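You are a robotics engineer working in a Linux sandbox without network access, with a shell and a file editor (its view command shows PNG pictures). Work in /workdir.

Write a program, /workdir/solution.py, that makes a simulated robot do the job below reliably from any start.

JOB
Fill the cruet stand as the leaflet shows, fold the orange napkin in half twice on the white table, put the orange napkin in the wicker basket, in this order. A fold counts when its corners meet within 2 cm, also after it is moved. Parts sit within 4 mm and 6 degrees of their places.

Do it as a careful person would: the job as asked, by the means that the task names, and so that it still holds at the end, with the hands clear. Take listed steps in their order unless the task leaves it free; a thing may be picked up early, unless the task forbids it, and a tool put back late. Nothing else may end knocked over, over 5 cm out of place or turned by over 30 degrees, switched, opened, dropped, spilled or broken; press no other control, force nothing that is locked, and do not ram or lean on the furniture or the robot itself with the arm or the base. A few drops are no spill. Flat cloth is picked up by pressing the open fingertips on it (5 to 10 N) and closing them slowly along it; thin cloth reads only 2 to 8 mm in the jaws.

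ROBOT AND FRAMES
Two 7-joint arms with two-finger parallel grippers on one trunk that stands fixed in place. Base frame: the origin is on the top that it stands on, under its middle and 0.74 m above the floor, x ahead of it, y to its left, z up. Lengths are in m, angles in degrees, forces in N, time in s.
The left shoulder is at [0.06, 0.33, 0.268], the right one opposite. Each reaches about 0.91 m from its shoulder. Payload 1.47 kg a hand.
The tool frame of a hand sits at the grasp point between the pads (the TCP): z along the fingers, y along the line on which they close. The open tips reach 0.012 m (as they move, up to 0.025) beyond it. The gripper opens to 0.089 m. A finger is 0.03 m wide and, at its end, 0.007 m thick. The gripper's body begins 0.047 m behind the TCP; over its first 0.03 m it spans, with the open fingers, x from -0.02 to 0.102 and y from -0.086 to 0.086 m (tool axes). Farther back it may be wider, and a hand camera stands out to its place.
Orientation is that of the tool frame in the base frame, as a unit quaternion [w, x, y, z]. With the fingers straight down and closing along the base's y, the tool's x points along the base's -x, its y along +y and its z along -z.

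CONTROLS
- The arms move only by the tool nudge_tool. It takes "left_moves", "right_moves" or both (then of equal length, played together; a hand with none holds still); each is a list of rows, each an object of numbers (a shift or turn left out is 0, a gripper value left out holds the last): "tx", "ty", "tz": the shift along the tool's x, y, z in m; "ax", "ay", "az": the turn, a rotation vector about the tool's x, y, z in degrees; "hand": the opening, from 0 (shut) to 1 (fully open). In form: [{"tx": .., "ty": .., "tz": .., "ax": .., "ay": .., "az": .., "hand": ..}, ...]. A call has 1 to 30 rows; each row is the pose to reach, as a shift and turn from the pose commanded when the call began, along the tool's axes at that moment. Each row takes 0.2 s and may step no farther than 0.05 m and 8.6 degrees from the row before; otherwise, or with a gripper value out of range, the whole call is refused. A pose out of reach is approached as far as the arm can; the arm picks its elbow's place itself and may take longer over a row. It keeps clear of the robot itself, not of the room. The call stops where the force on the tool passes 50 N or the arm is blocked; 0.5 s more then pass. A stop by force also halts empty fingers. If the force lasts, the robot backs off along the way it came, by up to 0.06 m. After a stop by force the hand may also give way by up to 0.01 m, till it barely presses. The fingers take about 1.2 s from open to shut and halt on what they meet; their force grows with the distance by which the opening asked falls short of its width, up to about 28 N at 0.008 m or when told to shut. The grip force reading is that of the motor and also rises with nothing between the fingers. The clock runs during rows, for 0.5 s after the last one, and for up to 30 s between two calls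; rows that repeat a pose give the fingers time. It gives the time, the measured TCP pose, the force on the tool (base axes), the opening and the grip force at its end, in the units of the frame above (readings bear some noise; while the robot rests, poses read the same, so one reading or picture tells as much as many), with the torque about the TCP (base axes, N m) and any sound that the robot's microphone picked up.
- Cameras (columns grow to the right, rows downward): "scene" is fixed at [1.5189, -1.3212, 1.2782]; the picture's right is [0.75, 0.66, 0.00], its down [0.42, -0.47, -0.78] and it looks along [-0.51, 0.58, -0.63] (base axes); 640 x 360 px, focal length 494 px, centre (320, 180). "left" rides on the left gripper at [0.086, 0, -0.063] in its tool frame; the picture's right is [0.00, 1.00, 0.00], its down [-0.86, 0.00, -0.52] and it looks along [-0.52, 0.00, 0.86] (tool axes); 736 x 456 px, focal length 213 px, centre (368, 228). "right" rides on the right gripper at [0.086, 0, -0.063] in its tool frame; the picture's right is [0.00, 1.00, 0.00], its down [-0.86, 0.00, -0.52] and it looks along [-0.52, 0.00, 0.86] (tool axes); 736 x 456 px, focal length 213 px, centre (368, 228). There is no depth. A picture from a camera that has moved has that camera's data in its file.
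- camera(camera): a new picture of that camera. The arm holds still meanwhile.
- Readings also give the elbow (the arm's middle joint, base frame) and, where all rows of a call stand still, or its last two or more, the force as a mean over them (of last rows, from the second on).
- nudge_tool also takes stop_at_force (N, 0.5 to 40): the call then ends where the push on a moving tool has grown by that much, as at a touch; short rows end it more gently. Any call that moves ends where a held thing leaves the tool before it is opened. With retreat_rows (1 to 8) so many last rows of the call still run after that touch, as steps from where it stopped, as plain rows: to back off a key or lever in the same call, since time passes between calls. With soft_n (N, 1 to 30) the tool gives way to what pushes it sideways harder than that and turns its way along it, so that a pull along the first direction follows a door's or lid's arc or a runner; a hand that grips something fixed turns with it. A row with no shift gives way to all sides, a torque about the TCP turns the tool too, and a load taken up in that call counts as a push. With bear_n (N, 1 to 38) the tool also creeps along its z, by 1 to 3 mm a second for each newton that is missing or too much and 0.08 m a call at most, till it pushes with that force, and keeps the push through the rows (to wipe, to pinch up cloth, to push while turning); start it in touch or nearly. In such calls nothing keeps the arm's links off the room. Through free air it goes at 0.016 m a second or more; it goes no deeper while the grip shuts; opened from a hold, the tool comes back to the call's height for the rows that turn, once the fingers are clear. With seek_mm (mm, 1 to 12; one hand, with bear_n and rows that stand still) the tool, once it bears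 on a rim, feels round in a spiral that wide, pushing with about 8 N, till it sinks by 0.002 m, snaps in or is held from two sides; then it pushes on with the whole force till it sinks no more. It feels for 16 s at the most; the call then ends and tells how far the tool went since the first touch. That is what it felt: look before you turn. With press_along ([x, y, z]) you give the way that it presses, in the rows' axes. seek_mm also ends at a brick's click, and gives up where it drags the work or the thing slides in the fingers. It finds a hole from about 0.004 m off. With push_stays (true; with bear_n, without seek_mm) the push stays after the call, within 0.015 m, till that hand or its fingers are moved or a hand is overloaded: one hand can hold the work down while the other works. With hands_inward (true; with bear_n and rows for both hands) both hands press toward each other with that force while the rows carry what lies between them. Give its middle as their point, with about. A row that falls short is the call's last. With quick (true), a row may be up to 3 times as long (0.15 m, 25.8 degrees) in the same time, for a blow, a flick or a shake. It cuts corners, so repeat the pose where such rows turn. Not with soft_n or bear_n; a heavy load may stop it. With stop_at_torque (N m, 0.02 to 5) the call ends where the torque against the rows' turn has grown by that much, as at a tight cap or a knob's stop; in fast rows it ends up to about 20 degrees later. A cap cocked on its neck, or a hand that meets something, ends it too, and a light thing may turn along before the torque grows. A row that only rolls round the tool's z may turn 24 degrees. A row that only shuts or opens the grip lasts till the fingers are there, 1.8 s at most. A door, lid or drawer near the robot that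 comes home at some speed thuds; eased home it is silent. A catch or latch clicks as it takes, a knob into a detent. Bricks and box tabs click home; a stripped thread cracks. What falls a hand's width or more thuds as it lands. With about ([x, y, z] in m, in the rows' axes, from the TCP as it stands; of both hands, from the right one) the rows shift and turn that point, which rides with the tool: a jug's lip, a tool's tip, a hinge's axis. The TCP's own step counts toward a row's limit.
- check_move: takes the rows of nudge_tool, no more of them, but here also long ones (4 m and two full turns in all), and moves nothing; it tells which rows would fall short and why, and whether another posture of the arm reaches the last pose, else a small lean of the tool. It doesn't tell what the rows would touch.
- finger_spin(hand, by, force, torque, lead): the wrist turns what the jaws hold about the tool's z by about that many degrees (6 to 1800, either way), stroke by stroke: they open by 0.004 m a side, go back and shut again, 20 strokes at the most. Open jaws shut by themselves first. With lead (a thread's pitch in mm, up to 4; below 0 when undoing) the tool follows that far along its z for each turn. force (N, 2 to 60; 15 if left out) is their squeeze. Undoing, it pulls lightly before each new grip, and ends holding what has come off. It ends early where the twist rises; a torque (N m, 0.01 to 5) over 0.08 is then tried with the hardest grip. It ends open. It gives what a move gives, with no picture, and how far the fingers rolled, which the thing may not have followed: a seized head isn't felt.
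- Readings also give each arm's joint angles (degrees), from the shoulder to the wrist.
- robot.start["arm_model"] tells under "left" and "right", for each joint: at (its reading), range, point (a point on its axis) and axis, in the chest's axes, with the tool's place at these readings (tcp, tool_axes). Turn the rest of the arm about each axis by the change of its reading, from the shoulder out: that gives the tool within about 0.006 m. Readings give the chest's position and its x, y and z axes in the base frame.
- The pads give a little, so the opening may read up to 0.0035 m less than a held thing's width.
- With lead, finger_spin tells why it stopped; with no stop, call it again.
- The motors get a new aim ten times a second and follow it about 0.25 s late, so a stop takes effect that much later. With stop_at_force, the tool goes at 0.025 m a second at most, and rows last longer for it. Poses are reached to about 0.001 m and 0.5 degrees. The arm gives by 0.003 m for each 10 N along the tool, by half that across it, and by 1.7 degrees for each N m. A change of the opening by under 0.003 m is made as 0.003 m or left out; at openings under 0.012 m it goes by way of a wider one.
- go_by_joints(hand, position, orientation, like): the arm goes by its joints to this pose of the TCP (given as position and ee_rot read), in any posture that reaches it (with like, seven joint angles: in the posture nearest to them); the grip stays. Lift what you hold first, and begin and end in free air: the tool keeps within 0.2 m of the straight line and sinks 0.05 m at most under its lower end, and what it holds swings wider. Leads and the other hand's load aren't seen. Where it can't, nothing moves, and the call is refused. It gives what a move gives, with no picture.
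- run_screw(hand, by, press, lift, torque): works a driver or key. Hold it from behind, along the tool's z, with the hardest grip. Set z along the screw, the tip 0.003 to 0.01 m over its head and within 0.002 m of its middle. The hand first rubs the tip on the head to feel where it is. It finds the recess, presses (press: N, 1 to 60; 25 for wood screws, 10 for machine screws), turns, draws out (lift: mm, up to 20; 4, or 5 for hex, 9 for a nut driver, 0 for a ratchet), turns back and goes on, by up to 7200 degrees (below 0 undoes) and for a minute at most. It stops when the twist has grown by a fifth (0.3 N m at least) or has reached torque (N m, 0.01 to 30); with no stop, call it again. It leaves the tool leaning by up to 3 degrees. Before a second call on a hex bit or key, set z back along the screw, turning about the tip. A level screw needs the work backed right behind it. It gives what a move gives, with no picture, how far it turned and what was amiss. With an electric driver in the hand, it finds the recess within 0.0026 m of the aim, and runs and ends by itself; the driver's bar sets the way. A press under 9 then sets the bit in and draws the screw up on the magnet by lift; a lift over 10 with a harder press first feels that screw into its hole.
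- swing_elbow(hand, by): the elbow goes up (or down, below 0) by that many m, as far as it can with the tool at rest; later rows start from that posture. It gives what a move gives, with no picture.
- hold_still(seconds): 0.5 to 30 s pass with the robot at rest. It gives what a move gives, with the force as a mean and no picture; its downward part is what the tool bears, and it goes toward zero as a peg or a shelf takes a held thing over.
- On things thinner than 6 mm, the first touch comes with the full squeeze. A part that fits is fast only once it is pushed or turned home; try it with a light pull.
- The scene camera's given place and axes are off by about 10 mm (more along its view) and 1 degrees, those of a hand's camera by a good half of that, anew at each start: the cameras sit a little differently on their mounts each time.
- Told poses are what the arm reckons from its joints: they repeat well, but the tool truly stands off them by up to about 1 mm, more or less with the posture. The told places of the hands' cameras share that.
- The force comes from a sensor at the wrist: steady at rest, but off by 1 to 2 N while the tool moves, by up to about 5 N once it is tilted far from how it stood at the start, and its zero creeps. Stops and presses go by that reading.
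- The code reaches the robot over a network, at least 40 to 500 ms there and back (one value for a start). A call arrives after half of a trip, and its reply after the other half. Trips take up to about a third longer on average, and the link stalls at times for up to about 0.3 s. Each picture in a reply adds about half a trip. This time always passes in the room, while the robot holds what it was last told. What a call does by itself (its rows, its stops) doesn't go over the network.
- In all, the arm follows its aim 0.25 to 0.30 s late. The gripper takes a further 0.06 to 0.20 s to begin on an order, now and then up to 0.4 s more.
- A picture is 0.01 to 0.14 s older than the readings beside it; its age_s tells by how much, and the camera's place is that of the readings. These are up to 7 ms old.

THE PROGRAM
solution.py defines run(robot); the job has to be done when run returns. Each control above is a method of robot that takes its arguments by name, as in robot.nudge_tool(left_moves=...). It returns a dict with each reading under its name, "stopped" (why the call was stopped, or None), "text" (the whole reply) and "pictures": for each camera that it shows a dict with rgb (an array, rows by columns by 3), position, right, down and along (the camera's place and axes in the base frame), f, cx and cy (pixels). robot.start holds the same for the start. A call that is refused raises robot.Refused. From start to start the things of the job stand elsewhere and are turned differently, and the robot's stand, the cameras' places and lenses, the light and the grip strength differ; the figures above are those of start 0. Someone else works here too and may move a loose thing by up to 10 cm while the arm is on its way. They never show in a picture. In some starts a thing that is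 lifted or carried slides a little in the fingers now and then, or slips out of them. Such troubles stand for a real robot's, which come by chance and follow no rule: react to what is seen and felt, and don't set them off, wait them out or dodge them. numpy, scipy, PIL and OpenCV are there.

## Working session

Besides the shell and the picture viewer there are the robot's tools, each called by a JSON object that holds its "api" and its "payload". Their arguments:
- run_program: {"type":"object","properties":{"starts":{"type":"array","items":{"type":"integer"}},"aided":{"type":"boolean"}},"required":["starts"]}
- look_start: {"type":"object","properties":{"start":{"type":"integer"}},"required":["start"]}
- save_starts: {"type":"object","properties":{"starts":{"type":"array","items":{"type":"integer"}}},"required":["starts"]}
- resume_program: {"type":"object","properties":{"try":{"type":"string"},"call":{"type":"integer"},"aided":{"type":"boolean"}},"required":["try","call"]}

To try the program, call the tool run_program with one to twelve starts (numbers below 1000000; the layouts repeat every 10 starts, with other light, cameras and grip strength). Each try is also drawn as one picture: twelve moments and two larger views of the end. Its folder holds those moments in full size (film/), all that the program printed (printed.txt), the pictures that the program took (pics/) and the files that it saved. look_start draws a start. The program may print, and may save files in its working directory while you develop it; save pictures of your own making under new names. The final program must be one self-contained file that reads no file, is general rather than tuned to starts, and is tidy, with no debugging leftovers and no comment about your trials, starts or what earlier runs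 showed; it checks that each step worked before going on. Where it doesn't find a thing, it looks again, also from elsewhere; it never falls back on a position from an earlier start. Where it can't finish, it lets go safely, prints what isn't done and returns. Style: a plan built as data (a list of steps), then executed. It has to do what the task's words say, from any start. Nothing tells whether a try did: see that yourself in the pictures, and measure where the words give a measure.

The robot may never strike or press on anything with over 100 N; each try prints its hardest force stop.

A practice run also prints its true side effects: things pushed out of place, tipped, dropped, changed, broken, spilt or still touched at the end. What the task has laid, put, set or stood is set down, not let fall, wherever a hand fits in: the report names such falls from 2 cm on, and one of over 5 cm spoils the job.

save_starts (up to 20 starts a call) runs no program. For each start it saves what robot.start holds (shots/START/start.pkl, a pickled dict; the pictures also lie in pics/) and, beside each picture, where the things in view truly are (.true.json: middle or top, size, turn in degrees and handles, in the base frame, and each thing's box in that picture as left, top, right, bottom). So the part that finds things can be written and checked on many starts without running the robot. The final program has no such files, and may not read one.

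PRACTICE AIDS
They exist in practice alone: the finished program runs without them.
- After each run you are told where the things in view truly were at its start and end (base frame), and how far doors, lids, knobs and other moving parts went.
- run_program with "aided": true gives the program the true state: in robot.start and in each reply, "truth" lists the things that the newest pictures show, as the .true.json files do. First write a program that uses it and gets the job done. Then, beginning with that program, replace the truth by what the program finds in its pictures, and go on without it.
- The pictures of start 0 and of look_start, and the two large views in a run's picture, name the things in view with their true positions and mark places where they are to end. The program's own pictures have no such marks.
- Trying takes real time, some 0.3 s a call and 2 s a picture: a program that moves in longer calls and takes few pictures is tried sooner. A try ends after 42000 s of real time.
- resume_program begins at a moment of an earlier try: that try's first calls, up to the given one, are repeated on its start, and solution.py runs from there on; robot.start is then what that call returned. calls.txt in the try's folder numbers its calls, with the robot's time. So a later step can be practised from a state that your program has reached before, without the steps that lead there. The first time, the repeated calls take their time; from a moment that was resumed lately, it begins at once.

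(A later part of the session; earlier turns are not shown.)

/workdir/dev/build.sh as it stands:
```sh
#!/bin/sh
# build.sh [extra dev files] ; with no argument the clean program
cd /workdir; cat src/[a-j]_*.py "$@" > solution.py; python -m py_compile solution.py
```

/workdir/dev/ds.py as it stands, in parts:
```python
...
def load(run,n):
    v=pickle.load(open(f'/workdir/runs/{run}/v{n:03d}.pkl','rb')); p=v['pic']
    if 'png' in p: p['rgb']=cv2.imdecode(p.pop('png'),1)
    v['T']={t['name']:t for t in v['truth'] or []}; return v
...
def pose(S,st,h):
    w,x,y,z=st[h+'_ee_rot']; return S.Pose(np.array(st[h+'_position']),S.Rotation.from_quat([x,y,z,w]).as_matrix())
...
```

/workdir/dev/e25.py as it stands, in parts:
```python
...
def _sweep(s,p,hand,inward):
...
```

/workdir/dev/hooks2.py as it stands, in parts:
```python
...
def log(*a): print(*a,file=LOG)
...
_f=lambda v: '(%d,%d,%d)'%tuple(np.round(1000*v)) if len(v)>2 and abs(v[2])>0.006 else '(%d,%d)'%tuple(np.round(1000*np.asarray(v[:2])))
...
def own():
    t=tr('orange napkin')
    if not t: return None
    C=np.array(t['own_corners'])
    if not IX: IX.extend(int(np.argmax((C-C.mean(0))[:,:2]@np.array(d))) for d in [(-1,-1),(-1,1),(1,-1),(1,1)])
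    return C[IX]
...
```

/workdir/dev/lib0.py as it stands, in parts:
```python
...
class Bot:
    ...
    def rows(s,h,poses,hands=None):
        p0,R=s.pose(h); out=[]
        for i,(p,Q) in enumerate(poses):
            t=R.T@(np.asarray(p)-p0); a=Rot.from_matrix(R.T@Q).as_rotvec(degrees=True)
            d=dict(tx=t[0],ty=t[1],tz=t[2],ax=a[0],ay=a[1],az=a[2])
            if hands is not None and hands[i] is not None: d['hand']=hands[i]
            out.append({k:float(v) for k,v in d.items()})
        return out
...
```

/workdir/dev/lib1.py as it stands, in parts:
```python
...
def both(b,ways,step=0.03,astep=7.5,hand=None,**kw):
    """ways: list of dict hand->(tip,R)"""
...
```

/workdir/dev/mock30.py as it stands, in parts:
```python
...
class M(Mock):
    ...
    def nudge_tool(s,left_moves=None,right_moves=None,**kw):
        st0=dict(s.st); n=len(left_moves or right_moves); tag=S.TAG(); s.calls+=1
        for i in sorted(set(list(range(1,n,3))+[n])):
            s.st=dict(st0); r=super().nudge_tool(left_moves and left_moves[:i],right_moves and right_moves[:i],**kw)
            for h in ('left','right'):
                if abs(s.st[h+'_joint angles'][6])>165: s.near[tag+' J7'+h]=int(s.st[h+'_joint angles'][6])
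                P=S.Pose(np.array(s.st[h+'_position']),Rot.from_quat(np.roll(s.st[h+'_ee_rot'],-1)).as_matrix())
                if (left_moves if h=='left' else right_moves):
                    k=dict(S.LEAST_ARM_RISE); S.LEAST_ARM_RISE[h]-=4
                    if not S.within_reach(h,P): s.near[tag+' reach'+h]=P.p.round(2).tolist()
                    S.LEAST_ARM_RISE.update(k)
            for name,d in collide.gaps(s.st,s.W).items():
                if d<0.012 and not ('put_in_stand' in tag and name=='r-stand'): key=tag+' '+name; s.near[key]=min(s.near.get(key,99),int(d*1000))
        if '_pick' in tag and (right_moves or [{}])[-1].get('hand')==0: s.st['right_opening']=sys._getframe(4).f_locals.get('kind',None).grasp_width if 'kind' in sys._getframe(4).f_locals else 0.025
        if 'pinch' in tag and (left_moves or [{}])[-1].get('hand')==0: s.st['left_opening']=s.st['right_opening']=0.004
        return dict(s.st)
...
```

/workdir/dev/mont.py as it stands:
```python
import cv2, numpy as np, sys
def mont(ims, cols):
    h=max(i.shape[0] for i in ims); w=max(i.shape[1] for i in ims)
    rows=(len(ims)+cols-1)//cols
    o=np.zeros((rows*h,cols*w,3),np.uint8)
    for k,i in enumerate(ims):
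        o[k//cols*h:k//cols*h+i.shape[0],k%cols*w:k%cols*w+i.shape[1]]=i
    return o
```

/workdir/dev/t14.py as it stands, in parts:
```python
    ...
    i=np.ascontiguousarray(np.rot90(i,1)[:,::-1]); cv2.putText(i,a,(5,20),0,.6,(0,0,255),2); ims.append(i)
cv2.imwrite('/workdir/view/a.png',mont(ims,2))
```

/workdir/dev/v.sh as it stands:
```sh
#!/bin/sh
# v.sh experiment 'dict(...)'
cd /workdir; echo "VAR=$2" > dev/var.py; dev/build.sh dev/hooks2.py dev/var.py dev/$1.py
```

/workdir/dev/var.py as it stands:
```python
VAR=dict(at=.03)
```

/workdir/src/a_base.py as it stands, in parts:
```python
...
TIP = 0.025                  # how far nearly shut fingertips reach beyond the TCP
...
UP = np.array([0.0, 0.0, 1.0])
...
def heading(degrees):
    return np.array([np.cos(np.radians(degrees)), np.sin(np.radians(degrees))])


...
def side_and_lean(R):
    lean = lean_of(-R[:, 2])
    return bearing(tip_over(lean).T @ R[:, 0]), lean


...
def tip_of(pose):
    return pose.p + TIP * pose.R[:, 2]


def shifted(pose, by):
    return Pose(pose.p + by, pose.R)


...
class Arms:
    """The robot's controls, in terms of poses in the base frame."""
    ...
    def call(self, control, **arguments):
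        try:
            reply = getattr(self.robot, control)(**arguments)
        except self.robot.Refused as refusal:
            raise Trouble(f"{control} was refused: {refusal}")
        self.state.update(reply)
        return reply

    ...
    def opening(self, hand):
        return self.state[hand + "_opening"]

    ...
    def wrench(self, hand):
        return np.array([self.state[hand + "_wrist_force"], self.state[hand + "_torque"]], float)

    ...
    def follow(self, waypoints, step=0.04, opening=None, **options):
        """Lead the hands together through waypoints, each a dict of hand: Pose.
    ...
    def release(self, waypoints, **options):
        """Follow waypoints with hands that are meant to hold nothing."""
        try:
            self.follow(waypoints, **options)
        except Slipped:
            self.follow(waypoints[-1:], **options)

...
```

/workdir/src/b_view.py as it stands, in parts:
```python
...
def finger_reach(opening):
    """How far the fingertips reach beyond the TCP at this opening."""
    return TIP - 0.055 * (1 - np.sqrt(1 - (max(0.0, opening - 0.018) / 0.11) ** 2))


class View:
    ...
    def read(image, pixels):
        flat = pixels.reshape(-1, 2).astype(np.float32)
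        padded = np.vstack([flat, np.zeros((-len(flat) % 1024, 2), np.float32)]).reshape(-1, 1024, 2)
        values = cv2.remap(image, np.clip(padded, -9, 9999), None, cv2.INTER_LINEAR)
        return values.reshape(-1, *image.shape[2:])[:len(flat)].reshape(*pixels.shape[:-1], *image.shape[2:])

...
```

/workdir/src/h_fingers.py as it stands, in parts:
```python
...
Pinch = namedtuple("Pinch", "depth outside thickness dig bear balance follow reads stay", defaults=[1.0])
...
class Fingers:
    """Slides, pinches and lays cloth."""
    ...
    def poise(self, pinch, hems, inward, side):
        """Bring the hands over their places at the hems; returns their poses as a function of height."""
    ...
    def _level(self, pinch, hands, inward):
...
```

```bash
cd /workdir
grep "pinch" runs/032_start0/log.txt | sed 's/J\[.*//' | cut -c1-170 | tail -12;  dev/v.sh e26 "dict(bear=10,bal=(-.8,-.35),dig=0.0,t=.0009)"
```

```text
6 146.5 pinch/_level  {'bear_n': 24, 'push_stays': True} L6 [0.4292, 0.4189, 0.0213] F[-6.4, 3.5, 22.3] M[0.31, 0.39, 0.09] o0.0552 g7.6 
7 148.4 pinch/_level  {'bear_n': 24, 'push_stays': True} L4 [0.4295, 0.4202, 0.0209] F[-7.1, 5.6, 24.5] M[0.51, 0.36, 0.1] o0.0548 g8.4 
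8 149.8 pinch/_level  {'bear_n': 24, 'push_stays': True} L4 [0.4295, 0.42, 0.0209] F[-5.5, 4.8, 23.4] M[0.44, 0.35, 0.12] o0.0548 g7.6 
9 151.2 pinch/_level  {'bear_n': 24, 'push_stays': True} L4 [0.4295, 0.4199, 0.0206] F[-5.1, 4.8, 23.6] M[0.44, 0.38, 0.09] o0.0548 g7.5 
10 152.6 pinch/_level  {'bear_n': 24, 'push_stays': True} L4 [0.4295, 0.4194, 0.0201] F[-5.3, 4.8, 23.6] M[0.46, 0.34, 0.13] o0.0548 g7.8 
11 154.0 pinch/_level  {'bear_n': 24, 'push_stays': True} L4 [0.4296, 0.4198, 0.0196] F[-6.6, 5.6, 24.7] M[0.49, 0.34, 0.1] o0.0552 g8.0 
12 155.3 pinch/_level  {'bear_n': 24, 'push_stays': True} L4 [0.4295, 0.4198, 0.0195] F[-6.7, 5.7, 24.5] M[0.53, 0.35, 0.07] o0.0552 g8.4 
13 156.7 pinch/_level  {'bear_n': 24, 'push_stays': True} L4 [0.4295, 0.4195, 0.0194] F[-5.5, 4.8, 24.0] M[0.51, 0.36, 0.12] o0.0552 g7.8 
14 158.1 pinch/_level  {'bear_n': 24, 'push_stays': True} L4 [0.4293, 0.4201, 0.0188] F[-6.5, 5.1, 24.1] M[0.52, 0.35, 0.11] o0.0556 g7.4 
15 159.5 pinch/_level  {'bear_n': 24, 'push_stays': True} L4 [0.4293, 0.4195, 0.0187] F[-6.6, 5.9, 25.0] M[0.52, 0.36, 0.11] o0.0556 g8.1 
16 162.8 pinch  {'bear_n': 24} L14 [0.434, 0.3898, 0.0269] F[0.2, 4.7, 23.9] M[-0.09, 0.25, -0.04] o0.0076 g14.3 
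17 164.6 pinch   L6 [0.4315, 0.3876, 0.0271] F[2.0, 2.3, 13.0] M[-0.1, 0.14, 0.01] o0.0072 g13.6 
```

{"api": "resume_program", "payload": {"try": "031_start0", "call": 71, "aided": true}}

```text
start 0: the program ran to its end; ended at 155 s after 12 calls; force stops 0; side effects: basket napkin is still touched; picture: runs/034_start0/film.png
truly, at the start (base frame, m): cruet stand middle [0.485, -0.145, 0.082], turned 90.0 degrees; table oil bottle middle [0.676, -0.338, 0.068], turned 81.0 degrees; green sauce bottle middle [0.765, -0.353, 0.068], turned 81.0 degrees; table vinegar bottle middle [0.587, -0.323, 0.068], turned 81.0 degrees; table salt shaker middle [0.629, -0.406, 0.037], turned 81.0 degrees; table pepper shaker middle [0.767, -0.429, 0.037], turned 81.0 degrees; table paprika shaker middle [0.56, -0.394, 0.037], turned 81.0 degrees; toothpick holder middle [0.698, -0.418, 0.037], turned 81.0 degrees; orange napkin middle [0.663, 0.375, 0.0], its own corners [[0.838, 0.196, 0.001], [0.839, 0.54, 0.001], [0.497, 0.547, 0.001], [0.496, 0.203, 0.001]], 100% lying open; white table top [0.39, -0.025, 0.0], turned 90.0 degrees; wicker basket inside top [0.7, 0.006, 0.004], turned 94.0 degrees; cruet leaflet middle [0.229, -0.368, 0.133], turned 86.0 degrees
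truly, at the end (base frame, m): cruet stand middle [0.485, -0.145, 0.082], turned 90.0 degrees; table oil bottle middle [0.676, -0.338, 0.068], turned 81.0 degrees; green sauce bottle middle [0.765, -0.353, 0.068], turned 81.0 degrees; table vinegar bottle middle [0.587, -0.323, 0.068], turned 81.0 degrees; table salt shaker middle [0.629, -0.406, 0.037], turned 81.0 degrees; table pepper shaker middle [0.767, -0.429, 0.037], turned 81.0 degrees; table paprika shaker middle [0.56, -0.394, 0.037], turned 81.0 degrees; toothpick holder middle [0.698, -0.418, 0.037], turned 81.0 degrees; orange napkin middle [0.429, 0.27, 0.014], its own corners [[0.505, 0.093, 0.001], [0.485, 0.433, 0.001], [0.483, 0.441, 0.036], [0.509, 0.109, 0.002]], 46% lying open; white table top [0.39, -0.025, 0.0], turned 90.0 degrees; wicker basket inside top [0.7, 0.006, 0.004], turned 94.0 degrees; cruet leaflet middle [0.229, -0.368, 0.133], turned 86.0 degrees; brown cruet tray middle [0.671, -0.37, 0.006], turned 81.0 degrees; burger press plunger middle [0.49, 0.72, 0.302], slid to -0.0 (shut 0.0, open 0.085); salad spinner basket middle [0.2, 0.755, 0.169], turned to -0.0 degrees (shut 0.0, open 360.0); salad spinner middle [0.191, 0.755, 0.187], turned 90.0 degrees
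truly, parts that move: burger press plunger slides from 0 (shut) to 85 (open) mm: -0 at the start, -0 to -0 on the way, -0 at the end; salad spinner lid turns from 0 (shut) to 105 (open) degrees: -0 at the start, -0 to -0 on the way, -0 at the end; salad spinner basket turns from 0 (shut) to 360 (open) degrees: -0 at the start, -0 to -0 on the way, -0 at the end
{'bear': 10, 'bal': (-0.8, -0.35), 'dig': 0.0, 't': 0.0009}
['0.0036 g9.2 ', '0.0036 g8.9 '] top (-25,-5) bot (-42,3,9) up gap (2,-8,-35)
```

```bash
cd /workdir; dev/v.sh e26 "dict(bear=20,bal=(-.5,-.1),dig=0.0,t=.001)"
```

```text
(no output)
```

{"api": "resume_program", "payload": {"try": "031_start0", "call": 71, "aided": true}}

```text
start 0: the program ran to its end; ended at 154 s after 11 calls; force stops 0; side effects: basket napkin is still touched; picture: runs/035_start0/film.png
truly, at the start (base frame, m): cruet stand middle [0.485, -0.145, 0.082], turned 90.0 degrees; table oil bottle middle [0.676, -0.338, 0.068], turned 81.0 degrees; green sauce bottle middle [0.765, -0.353, 0.068], turned 81.0 degrees; table vinegar bottle middle [0.587, -0.323, 0.068], turned 81.0 degrees; table salt shaker middle [0.629, -0.406, 0.037], turned 81.0 degrees; table pepper shaker middle [0.767, -0.429, 0.037], turned 81.0 degrees; table paprika shaker middle [0.56, -0.394, 0.037], turned 81.0 degrees; toothpick holder middle [0.698, -0.418, 0.037], turned 81.0 degrees; orange napkin middle [0.663, 0.375, 0.0], its own corners [[0.838, 0.196, 0.001], [0.839, 0.54, 0.001], [0.497, 0.547, 0.001], [0.496, 0.203, 0.001]], 100% lying open; white table top [0.39, -0.025, 0.0], turned 90.0 degrees; wicker basket inside top [0.7, 0.006, 0.004], turned 94.0 degrees; cruet leaflet middle [0.229, -0.368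, 0.133], turned 86.0 degrees
truly, at the end (base frame, m): cruet stand middle [0.485, -0.145, 0.082], turned 90.0 degrees; table oil bottle middle [0.676, -0.338, 0.068], turned 81.0 degrees; green sauce bottle middle [0.765, -0.353, 0.068], turned 81.0 degrees; table vinegar bottle middle [0.587, -0.323, 0.068], turned 81.0 degrees; table salt shaker middle [0.629, -0.406, 0.037], turned 81.0 degrees; table pepper shaker middle [0.767, -0.429, 0.037], turned 81.0 degrees; table paprika shaker middle [0.56, -0.394, 0.037], turned 81.0 degrees; toothpick holder middle [0.698, -0.418, 0.037], turned 81.0 degrees; orange napkin middle [0.424, 0.273, 0.014], its own corners [[0.505, 0.102, 0.001], [0.471, 0.431, 0.036], [0.477, 0.433, 0.043], [0.508, 0.113, 0.002]], 45% lying open; white table top [0.39, -0.025, 0.0], turned 90.0 degrees; wicker basket inside top [0.7, 0.006, 0.004], turned 94.0 degrees; cruet leaflet middle [0.229, -0.368, 0.133], turned 86.0 degrees; brown cruet tray middle [0.671, -0.37, 0.006], turned 81.0 degrees; burger press plunger middle [0.49, 0.72, 0.302], slid to -0.0 (shut 0.0, open 0.085); salad spinner basket middle [0.2, 0.755, 0.169], turned to -0.0 degrees (shut 0.0, open 360.0); salad spinner middle [0.191, 0.755, 0.187], turned 90.0 degrees
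truly, parts that move: burger press plunger slides from 0 (shut) to 85 (open) mm: -0 at the start, -0 to -0 on the way, -0 at the end; salad spinner lid turns from 0 (shut) to 105 (open) degrees: -0 at the start, -0 to -0 on the way, -0 at the end; salad spinner basket turns from 0 (shut) to 360 (open) degrees: -0 at the start, -0 to -0 on the way, -0 at the end
{'bear': 20, 'bal': (-0.5, -0.1), 'dig': 0.0, 't': 0.001}
['0.0072 g13.8', '0.0028 g27.8'] top (-14,-14) bot (-25,-4) up gap (-6,-2,-7)
```

```bash
cd /workdir/dev; cat > t15.py <<'E'
from ds import *
import sys
ims=[]
for run in sys.argv[1:]:
    for n in (1,2):
        v=load(run,n); i=v['pic']['rgb'][90:400,218:518,::-1].copy(); cv2.putText(i,run,(5,20),0,.6,(0,0,255),2); ims.append(cv2.resize(i,None,fx=1.25,fy=1.25))
cv2.imwrite('/workdir/view/a.png',mont(ims,4))
E
python t15.py 032_start0 033_start0 034_start0 035_start0
```

```text
(no output)
```

View /workdir/view/a.png

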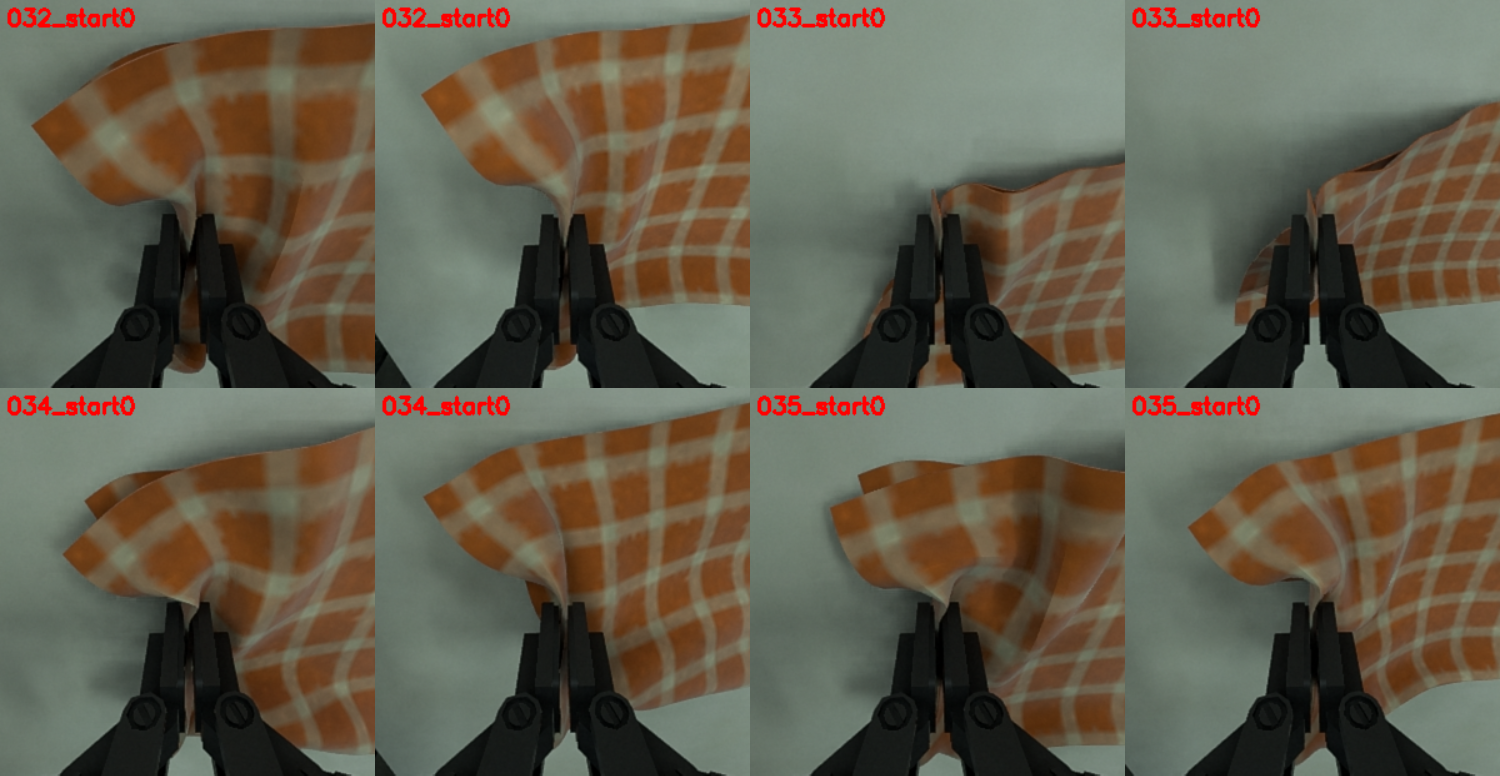

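```bash
cd /workdir; cat > dev/e27.py <<'E'

def run(robot):
    arms=Arms(robot); F=Fingers(arms); h='left'; V=dict(depth=.044,out=.008,t=.0013,dig=.001,bear=6,bal=(-.55,.45),at=.085,yaw=0,fast=0,stay=1.0); V.update(VAR); print(VAR)
    def pic():
        r=arms.call('camera',camera=h); return own()
    n0=pic(); P=Pinch(V['depth'],V['out'],V['t'],V['dig'],V['bear'],V['bal'],1.0,(.0038,.009),V['stay'])
    hem=n0[3,:2]+[-V['at'],0.002+V['at']*.04]; side=V['yaw']; inward=heading(side-90); op=P.depth+P.outside
    at=F.poise(P,{h:hem},inward,side); arms.follow([at(0.032)],step=.03); arms.follow([at(0.008+P.thickness+finger_reach(op)-TIP)],step=.008)
    W0=arms.wrench(h); F._level(P,[h],inward); rows=F._sweep(P,h,inward); done=dict(tx=0,ty=0,tz=0,ax=0)
    def show():
        f,m=arms.wrench(h)-W0; R=arms.pose(h).R; o=arms.opening(h); m=m-np.cross(R[:,2]*finger_reach(o),f); n=pic()
        print('o%.1f g%.0f'%(1000*o,arms.state['left_finger_force']),'F',f.round(1),'bal %.2f'%(np.sign(R[:2,1]@inward)*(m@R[:,0])/max(f[2],2)/(o/2+.003)),'inner y %.1f'%(1000*(tip_of(arms.pose(h))[1]-o/2)),'roll %.1f'%side_and_lean(R)[1][1],_f(n[1]-n0[1]),_f(n[3]-n0[3]))
    show()
    for a,b in ((0,2),(2,3),(3,4),(4,5),(5,7),(7,10)):
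        part=[{**r,**{k:r[k]-done[k] for k in done}} for r in rows[a:b]]; done={k:rows[b-1][k] for k in done}
        arms.call('nudge_tool',left_moves=part+part[-1:]*3,bear_n=P.bear,push_stays=True); show()
    arms.release([{h:shifted(arms.pose(h),UP*0.045)}],step=0.008); show()
E
dev/v.sh e27 "dict()"; cat > dev/t16.py <<'E'
from ds import *
import sys
ims=[]
for run in sys.argv[1:]:
    for n in range(1,9):
        v=load(run,n); i=v['pic']['rgb'][150:350,268:468,::-1].astype(np.float32); i=np.clip(i*1.6,0,255).astype(np.uint8); i=cv2.resize(i,None,fx=1.87,fy=1.87,interpolation=cv2.INTER_CUBIC); cv2.putText(i,run[:3]+' %.0f'%(1000*v['st']['left_opening']),(5,20),0,.6,(0,0,255),2); ims.append(i)
cv2.imwrite('/workdir/view/a.png',mont(ims,4))
E
```

```text
(no output)
```

{"api": "resume_program", "payload": {"try": "031_start0", "call": 71, "aided": true}}

```text
start 0: the program ran to its end; ended at 159 s after 21 calls; force stops 0; side effects: basket napkin is still touched; picture: runs/036_start0/film.png
truly, at the start (base frame, m): cruet stand middle [0.485, -0.145, 0.082], turned 90.0 degrees; table oil bottle middle [0.676, -0.338, 0.068], turned 81.0 degrees; green sauce bottle middle [0.765, -0.353, 0.068], turned 81.0 degrees; table vinegar bottle middle [0.587, -0.323, 0.068], turned 81.0 degrees; table salt shaker middle [0.629, -0.406, 0.037], turned 81.0 degrees; table pepper shaker middle [0.767, -0.429, 0.037], turned 81.0 degrees; table paprika shaker middle [0.56, -0.394, 0.037], turned 81.0 degrees; toothpick holder middle [0.698, -0.418, 0.037], turned 81.0 degrees; orange napkin middle [0.663, 0.375, 0.0], its own corners [[0.838, 0.196, 0.001], [0.839, 0.54, 0.001], [0.497, 0.547, 0.001], [0.496, 0.203, 0.001]], 100% lying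 open; white table top [0.39, -0.025, 0.0], turned 90.0 degrees; wicker basket inside top [0.7, 0.006, 0.004], turned 94.0 degrees; cruet leaflet middle [0.229, -0.368, 0.133], turned 86.0 degrees
truly, at the end (base frame, m): cruet stand middle [0.485, -0.145, 0.082], turned 90.0 degrees; table oil bottle middle [0.676, -0.338, 0.068], turned 81.0 degrees; green sauce bottle middle [0.765, -0.353, 0.068], turned 81.0 degrees; table vinegar bottle middle [0.587, -0.323, 0.068], turned 81.0 degrees; table salt shaker middle [0.629, -0.406, 0.037], turned 81.0 degrees; table pepper shaker middle [0.767, -0.429, 0.037], turned 81.0 degrees; table paprika shaker middle [0.56, -0.394, 0.037], turned 81.0 degrees; toothpick holder middle [0.698, -0.418, 0.037], turned 81.0 degrees; orange napkin middle [0.427, 0.271, 0.013], its own corners [[0.506, 0.096, 0.001], [0.488, 0.432, 0.031], [0.488, 0.425, 0.06], [0.511, 0.11, 0.002]], 47% lying open; white table top [0.39, -0.025, 0.0], turned 90.0 degrees; wicker basket inside top [0.7, 0.006, 0.004], turned 94.0 degrees; cruet leaflet middle [0.229, -0.368, 0.133], turned 86.0 degrees; brown cruet tray middle [0.671, -0.37, 0.006], turned 81.0 degrees; burger press plunger middle [0.49, 0.72, 0.302], slid to -0.0 (shut 0.0, open 0.085); salad spinner basket middle [0.2, 0.755, 0.169], turned to -0.0 degrees (shut 0.0, open 360.0); salad spinner middle [0.191, 0.755, 0.187], turned 90.0 degrees
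truly, parts that move: burger press plunger slides from 0 (shut) to 85 (open) mm: -0 at the start, -0 to -0 on the way, -0 at the end; salad spinner lid turns from 0 (shut) to 105 (open) degrees: -0 at the start, -0 to -0 on the way, -0 at the end; salad spinner basket turns from 0 (shut) to 360 (open) degrees: -0 at the start, -0 to -0 on the way, -0 at the end
{}
o52.0 g2 F [-2.5 -0.4  7.4] bal -0.08 inner y 390.5 roll 1.4 (0,0) (0,0)
o39.6 g0 F [ 0.3 -0.2  4. ] bal -1.01 inner y 391.6 roll 1.6 (1,1) (1,2)
o35.6 g1 F [-0.9  0.8  6.8] bal 0.18 inner y 391.4 roll 1.9 (0,1) (-1,3)
o30.4 g1 F [-0.5  2.6  7.1] bal 0.57 inner y 392.0 roll 2.6 (-2,0) (-2,4)
o26.0 g2 F [0.  2.1 6.4] bal -0.01 inner y 391.4 roll 3.9 (-3,-1) (-3,4)
o14.0 g0 F [0.4 1.1 4.6] bal -1.90 inner y 391.4 roll 5.0 (-8,0) (-13,6,11)
o3.6 g21 F [0.  0.4 7.3] bal -0.99 inner y 388.6 roll 4.8 (-17,-3) (-31,1,13)
o3.6 g28 F [ 0.2  0.1 -0.3] bal -4.50 inner y 388.5 roll 4.7 (-22,2,30) (-24,-3,58)
```

```bash
cd /workdir/dev; python t16.py 036_start0
```

```text
(no output)
```

View /workdir/view/a.png

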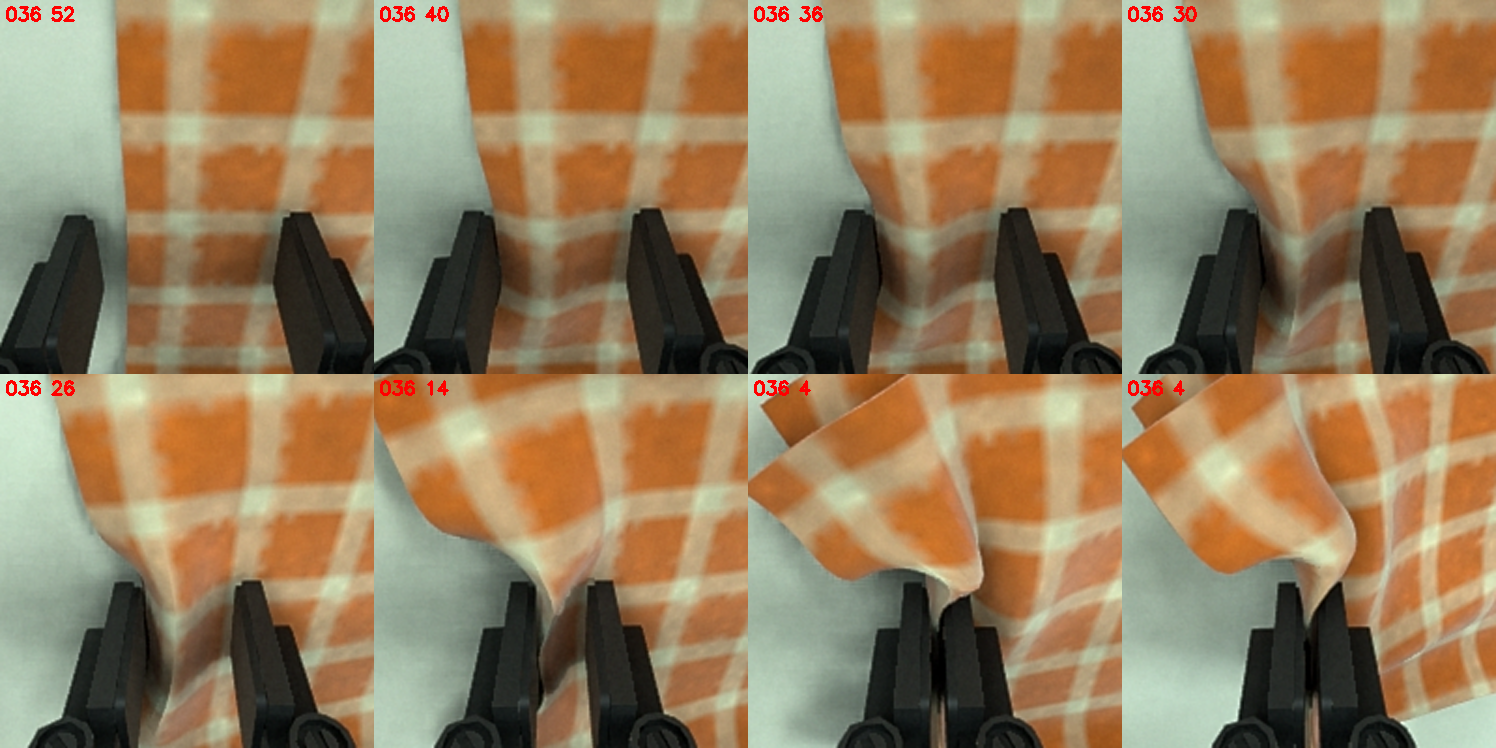

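```bash
cd /workdir
for d in runs/028_start*; do echo "$d: $(tr '\n' ' ' < $d/printed.txt | grep -v loop| sed 's/f1 it.*FOLD1/F1/; s/low moved.*f2 it/f2/; s/moved ([^A-Z]*FOLD2/F2/' | cut -c1-460)"; done | grep apex; for d in runs/029_start* runs/030_start*; do grep -oh "F1 R.*" $d/printed.txt | cut -c1-28; done | tr '\n' ' '; grep -h "bench\|blocked" runs/031_start{4,13,3}/log.txt | cut -c1-420; grep -h "fold_once" runs/031_start13/log.txt | tail -17 | head -13| sed 's/J\[[^]]*\]//g; s/M\[[^]]*\]//g' | cut -c1-220
```

```text
runs/028_start0: 0.065 0.045 0.036 0.04 0.014 0.0015 1 (0.044, 0.001, 0, 0, 6) 0.038 ('apex', 0.075, 0.4, 8, 0.085, 0) F1 R (-14,0) L (7,-8) f2 5 t 1.8 o 0.0012 F2 (-15,0) (-100,127,16) (14,203) max 205 z 34 
runs/028_start1: 0.065 0.045 0.036 0.04 0.01 0.005 1 (0.044, 0.001, 0, 0, 6) 0.038 ('apex', 0.065, 0.4, 8, 0.15, 0) F1 R (-10,4,7) L (9,-8) f2 0 t 1.4 o 0.0053 F2 (-9,3) (0,-1) (-6,0) max 9 z 33 SLID (1,-9) (0,2) (2,-5) max 11 z 32 c it 0 t 1.6 o 0.0035 moved (7,-4) (7,-4) (8,-4) (8,-2)  rim (3,-17) (3,-11) (3,-19,7) max 20 z 195  over (-3,-16) (0,-10) (-2,-17) max 17 z 195 BASKET (-3,-18) (0,-11) (-3,-16) max 18 z 71  outline (-95,-49) (16,-115) (49,28) (-108,49) 
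runs/028_start10: 0.065 0.045 0.036 0.04 0.012 0.005 1 (0.046, 0.001, 1, 0.3, 7) 0.038 ('apex', 0.055, 0.4, 8, 0.13, 0) F1 R (-11,3,7) L (12,-13) f2 1 t 1.3 o 0.0045 F2 (-9,2) (2,-1) (-8,0,7) max 12 z 28 SLID (3,-9) (-1,2) (4,-6,7) max 11 z 27 c it 1 t 1.4 o 0.0032 moved (5,-5) (6,-5) (6,-7) (6,-5)  rim (3,-7) (3,-3) (10,-10) max 14 z 168  over (1,-9) (4,-8) (7,-20) max 21 z 168 BASKET (1,-9) (3,-8) (7,-20) max 21 z 47  outline (-100,66) (-86,-79) (60,-108) (59,62) 
runs/028_start12: 0.065 0.045 0.036 0.04 0.014 0.0015 1 (0.046, 0.001, 1, 0.3, 7) 0.038 ('apex', 0.075, 0.4, 8, 0.12, 0) F1 R (-14,-2,7) L (9,-9) f2 1 t 1.2 o 0.0035 F2 (-13,-2) (-4,-7) (-14,-7,8) max 17 z 41 TROUBLE c:slide the left hand fell short of its goal 
runs/028_start2: 0.065 0.045 0.036 0.04 0.014 0.0015 1 (0.044, 0.001, 0, 0, 6) 0.038 ('apex', 0.055, 0.4, 8, 0.085, 0) F1 R (-12,0,7) L (10,-9) f2 0 t 1.4 o 0.0053 F2 (-12,-1) (-2,-4) (-10,-1,9) max 13 z 33 TROUBLE c:slide the left hand fell short of its goal 
runs/028_start5: 0.065 0.045 0.036 0.04 0.014 0.003 1 (0.044, 0.001, 0, 0, 6) 0.038 ('apex', 0.045, 0.4, 8, 0.11, 0) F1 R (-8,2,8) L (9,-9) f2 0 t 1.5 o 0.004 F2 (-6,2) (2,-4) (-8,-2,8) max 11 z 34 SLID (2,-6) (1,4) (4,-3,8) max 10 z 34 c it 3 t 1.8 o 0.0032 moved (0,-3) (0,-3) (0,-3) (0,-2)  rim (2,-5) (1,4) (5,-1) max 9 z 140  over (3,-7) (7,1) (11,-5) max 12 z 140 BASKET (2,-7) (6,1) (8,-5) max 10 z 46  outline (-113,56) (-66,-91) (70,-95) (53,68) 
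F1 R (-11,6) L (1,-9) | o 4. F1 R (-14,1) L (6,-16) | o 5 F1 R (-15,0) L (8,-13) | o 4 F1 R (-4,6) L (6,-9) | o 2.7 F1 R (-12,3) L (4,-9) | o 4. F1 R (-15,0) L (10,-17) | o  F1 R (-14,1) L (9,-15) | o 5 F1 R (-5,1) L (14,-13) | o 4 F1 R (-14,-1) L (8,-14) | o  F1 R (-10,0) L (13,-14) | o  F1 R (12,9,15) L (-30,-7) |  F1 R (-3,6,8) L (9,-9) | o 2 F1 R (-8,1) L (8,-11) | o 2. F1 R (-10,0) L (12,-12) | o  F1 R (-6,4) L (7,-9) | o 3.5 F1 R (-8,4) L (7,-9,10) | o  F1 R (-10,3) L (7,-7,8) | o  F1 R (-7,5) L (9,-7) | o 2.0 ## bench [  0.405   0.381 -25.   ]
43 84.0 fold_once/take/pinch   L1 [0.3098, 0.5342, 0.0837] F[0.1, -0.3, -0.2] M[0.05, 0.01, -0.01] o0.052 g0.0 J[-31.4, -13.3, -8.7, 158.0, -2.5, 34.8, 29.4] R1 [0.2271, 0.3452, 0.0841] F[-0.1, 0.0, -1.0] M[-0.03, 0.0, 0.0] o0.052 g0.1 J[78.8, 56.8, -4.6, 54.8, 3.2, 68.8, 7.8] stopped in row 1 (left hand): the arm was blocked (arm near the other arm); the commanded pose is now the measured one 
## TROUBLE pinch stopped in row 1 (left hand): the arm was blocked (arm near the other arm); the commanded pose is now the measured one
## TROUBLE fold_once stopped in row 1 (left hand): the arm was blocked (arm near the other arm); the commanded pose is now the measured one
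## bench [  0.395   0.402 -15.   ]
## bench [  0.395   0.405 -15.   ]
47 99.5 fold_once/take/pinch/_level  {'bear_n': 6, 'push_stays': True} L4 [0.2837, 0.5404, 0.0242] F[0.4, -0.7, 6.9]  o0.0528 g1.5  R4 [0.2284, 0.3413, 0.0234] F[-0.5, -1.0, 6.0]  o0.0524 g0.8   
48 101.0 fold_once/take/pinch/_level  {'bear_n': 6, 'push_stays': True} L4 [0.284, 0.5404, 0.0243] F[-0.6, -1.1, 7.9]  o0.0524 g1.5  R4 [0.2285, 0.3411, 0.0234] F[0.5, 0.0, 5.7]  o0.0524 g0.3   
49 102.6 fold_once/take/pinch/_level  {'bear_n': 6, 'push_stays': True} L4 [0.284, 0.5403, 0.0246] F[0.8, -0.1, 4.7]  o0.0521 g0.4  R4 [0.2286, 0.3411, 0.0234] F[0.4, 0.1, 5.7]  o0.0524 g0.3   
50 105.9 fold_once/take/pinch  {'bear_n': 6} L13 [0.3085, 0.533, 0.0266] F[-0.8, -0.6, 6.8]  o0.0025 g6.0  R13 [0.253, 0.3356, 0.0258] F[-1.1, -0.1, 6.4]  o0.0025 g5.6   
51 108.7 fold_once/take/pinch   L6 [0.3079, 0.5332, 0.03] F[0.0, -1.1, 0.0]  o0.0025 g6.3  R6 [0.2527, 0.3334, 0.0262] F[0.2, 0.9, 0.5]  o0.0025 g5.0   
52 110.4 fold_once/lay_over   L5 [0.3068, 0.5297, 0.0654] F[0.2, -0.1, -0.3]  o0.0025 g6.0  R5 [0.2544, 0.3372, 0.0647] F[0.2, -0.1, -0.2]  o0.0025 g6.1   
53 112.6 fold_once/lay_over   L7 [0.3658, 0.5134, 0.1649] F[0.2, 0.0, -0.5]  o0.0025 g5.9  R7 [0.3113, 0.3216, 0.1665] F[-0.2, -0.3, -0.1]  o0.0025 g5.2   
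54 115.3 fold_once/lay_over   L10 [0.4967, 0.4771, 0.0767] F[0.1, 0.2, -0.5]  o0.0025 g5.9  R10 [0.4547, 0.2782, 0.0774] F[-0.1, 0.0, -0.3]  o0.0025 g5.2   
55 117.7 fold_once/lay_over   L8 [0.5447, 0.463, 0.0313] F[0.1, 0.1, -0.3]  o0.0025 g5.8  R8 [0.4989, 0.2616, 0.0348] F[-0.2, 0.1, 0.1]  o0.0025 g6.3   
56 119.8 fold_once/lay_over/spread   L7 [0.5596, 0.4602, 0.0308] F[0.1, 0.0, -0.1]  o0.03 g0.1  R7 [0.5137, 0.258, 0.0366] F[0.2, -0.2, -0.1]  o0.0304 g0.1   
57 122.4 fold_once/lay_over/stroke   L9 [0.5941, 0.451, 0.0607] F[0.3, 0.2, -0.1]  o0.03 g0.1  R9 [0.5487, 0.2493, 0.0665] F[0.2, 0.2, -0.1]  o0.0304 g0.0   
58 124.6 fold_once/lay_over   L6 [0.502, 0.4752, 0.1953] F[0.1, 0.0, -0.1]  o0.03 g0.1  R6 [0.4589, 0.2747, 0.1975] F[0.1, -0.3, 0.0]  o0.0304 g0.1   
59 126.7 fold_once/_clear_right_hand/rise   R3 [0.4584, 0.2738, 0.2663] F[0.2, 0.1, -0.3]  o0.0304 g0.1   
```

```bash
cd /workdir; python - <<'E'
import re,glob
for d in sorted(glob.glob('runs/03[01]_start*')):
    L=open(d+'/log.txt').read().split('\n'); o=[]
    def z(l): return [float(m.split(',')[2])*1000 for m in re.findall(r'[LR]\d+ \[(.*?)\]',l)]
    lv=[l for l in L if 'fold_once/take/pinch/_level' in l]; sw=[l for l in L if 'fold_once/take/pinch ' in l and 'bear_n' in l]; sp=[l for l in L if 'fold_once/lay_over/spread' in l]; f=[l for l in L if 'F1 R' in l]
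    if sp: print(d[5:],'level',z(lv[-1]),'sweep',z(sw[-1]),'spread',[round(v,1) for v in z(sp[-1])],re.findall(r'F\[.*?, (\S+)\]',sp[-1]),[l[9:] for l in L if 'bench' in l][-1],f[0][3:] if f else '')
E
```

```text
030_start0 level [23.099999999999998, 21.9] sweep [25.7, 24.400000000000002] spread [31.5, 30.7] ['-0.1', '0.0'] [  0.4     0.252 -25.   ] F1 R (-5,1) L (14,-13) |
030_start1 level [22.4, 23.400000000000002] sweep [25.1, 25.9] spread [31.0, 30.6] ['-0.1', '-0.4'] [  0.405   0.331 -30.   ] F1 R (-14,-1) L (8,-14) |
030_start12 level [22.5, 22.700000000000003] sweep [25.1, 25.3] spread [31.4, 31.4] ['-0.1', '0.6'] [  0.41    0.185 -25.   ] F1 R (-10,0) L (13,-14) |
030_start13 level [24.400000000000002, 23.3] sweep [27.099999999999998, 25.7] spread [31.8, 35.4] ['0.6', '-0.2'] [  0.395   0.402 -15.   ] F1 R (12,9,15) L (-30,-7) |
030_start2 level [23.2, 22.9] sweep [25.7, 25.3] spread [31.4, 31.4] ['0.2', '0.3'] [  0.41    0.185 -25.   ] F1 R (-3,6,8) L (9,-9) |
030_start3 level [23.2, 22.9] sweep [25.6, 25.6] spread [30.9, 36.5] ['0.8', '-0.3'] [  0.395   0.405 -15.   ] F1 R (-8,1) L (8,-11) |
030_start4 level [23.2, 22.5] sweep [25.9, 25.0] spread [31.5, 32.6] ['0.1', '0.5'] [  0.405   0.381 -25.   ] 
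030_start5 level [22.9, 22.5] sweep [25.6, 25.1] spread [31.7, 31.0] ['0.2', '0.6'] [  0.395   0.287 -30.   ] F1 R (-10,0) L (12,-12) |
030_start6 level [23.400000000000002, 23.2] sweep [25.9, 25.8] spread [30.8, 31.3] ['-0.1', '0.2'] [  0.395   0.259 -25.   ] F1 R (-6,4) L (7,-9) |
030_start7 level [22.8, 22.9] sweep [25.5, 25.6] spread [31.2, 30.2] ['0.3', '-0.2'] [  0.4     0.249 -25.   ] F1 R (-8,4) L (7,-9,10) |
030_start8 level [23.099999999999998, 23.0] sweep [25.4, 25.6] spread [30.9, 31.0] ['0.3', '0.0'] [  0.4     0.182 -30.   ] F1 R (-10,3) L (7,-7,8) |
030_start9 level [22.700000000000003, 23.099999999999998] sweep [25.5, 25.6] spread [31.0, 30.5] ['0.1', '0.2'] [  0.415   0.185 -25.   ] F1 R (-7,5) L (9,-7) |
031_start0 level [23.0, 21.8] sweep [25.7, 24.299999999999997] spread [31.8, 30.1] ['-0.1', '0.0'] [  0.4     0.252 -25.   ] F1 R (5,14) L (3,-2) |
031_start1 level [22.5, 23.3] sweep [25.1, 25.8] spread [31.4, 31.5] ['0.1', '-0.2'] [  0.41    0.333 -35.   ] F1 R (-13,5) L (6,-10) |
031_start12 level [22.599999999999998, 22.700000000000003] sweep [25.3, 25.3] spread [31.0, 31.4] ['-0.2', '-0.1'] [  0.41    0.185 -25.   ] F1 R (-1,16) L (-5,2) |
031_start13 level [24.6, 23.400000000000002] sweep [26.599999999999998, 25.8] spread [30.8, 36.6] ['-0.1', '-0.1'] [  0.395   0.402 -15.   ] F1 R (11,12,10) L (-37,-13,13) |
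031_start2 level [23.2, 22.700000000000003] sweep [25.7, 25.5] spread [31.2, 30.6] ['0.1', '0.3'] [  0.41    0.175 -25.   ] F1 R (-2,14) L (-4,1) |
031_start3 level [23.099999999999998, 23.099999999999998] sweep [25.5, 25.8] spread [31.4, 35.8] ['0.1', '-0.2'] [  0.395   0.405 -15.   ] F1 R (-6,6) L (3,-4) |
031_start5 level [23.099999999999998, 22.599999999999998] sweep [25.6, 25.1] spread [31.1, 31.2] ['0.1', '0.2'] [  0.4    0.28 -30.  ] F1 R (-5,10) L (0,-4) |
031_start6 level [23.599999999999998, 23.400000000000002] sweep [25.9, 25.9] spread [31.4, 31.0] ['-0.2', '-0.5'] [  0.395   0.256 -25.   ] F1 R (0,14) L (-4,1) |
031_start7 level [22.9, 23.0] sweep [25.5, 25.5] spread [31.3, 31.4] ['0.3', '-0.2'] [  0.4     0.249 -25.   ] F1 R (-4,10) L (3,-7) |
031_start8 level [23.2, 22.9] sweep [25.4, 25.8] spread [31.2, 30.9] ['0.0', '0.0'] [  0.4     0.182 -30.   ] F1 R (-2,13) L (-2,0) |
031_start9 level [22.8, 23.2] sweep [25.3, 25.4] spread [30.9, 30.6] ['-0.4', '-0.1'] [  0.415   0.182 -25.   ] F1 R (-2,13) L (-4,0) |
```

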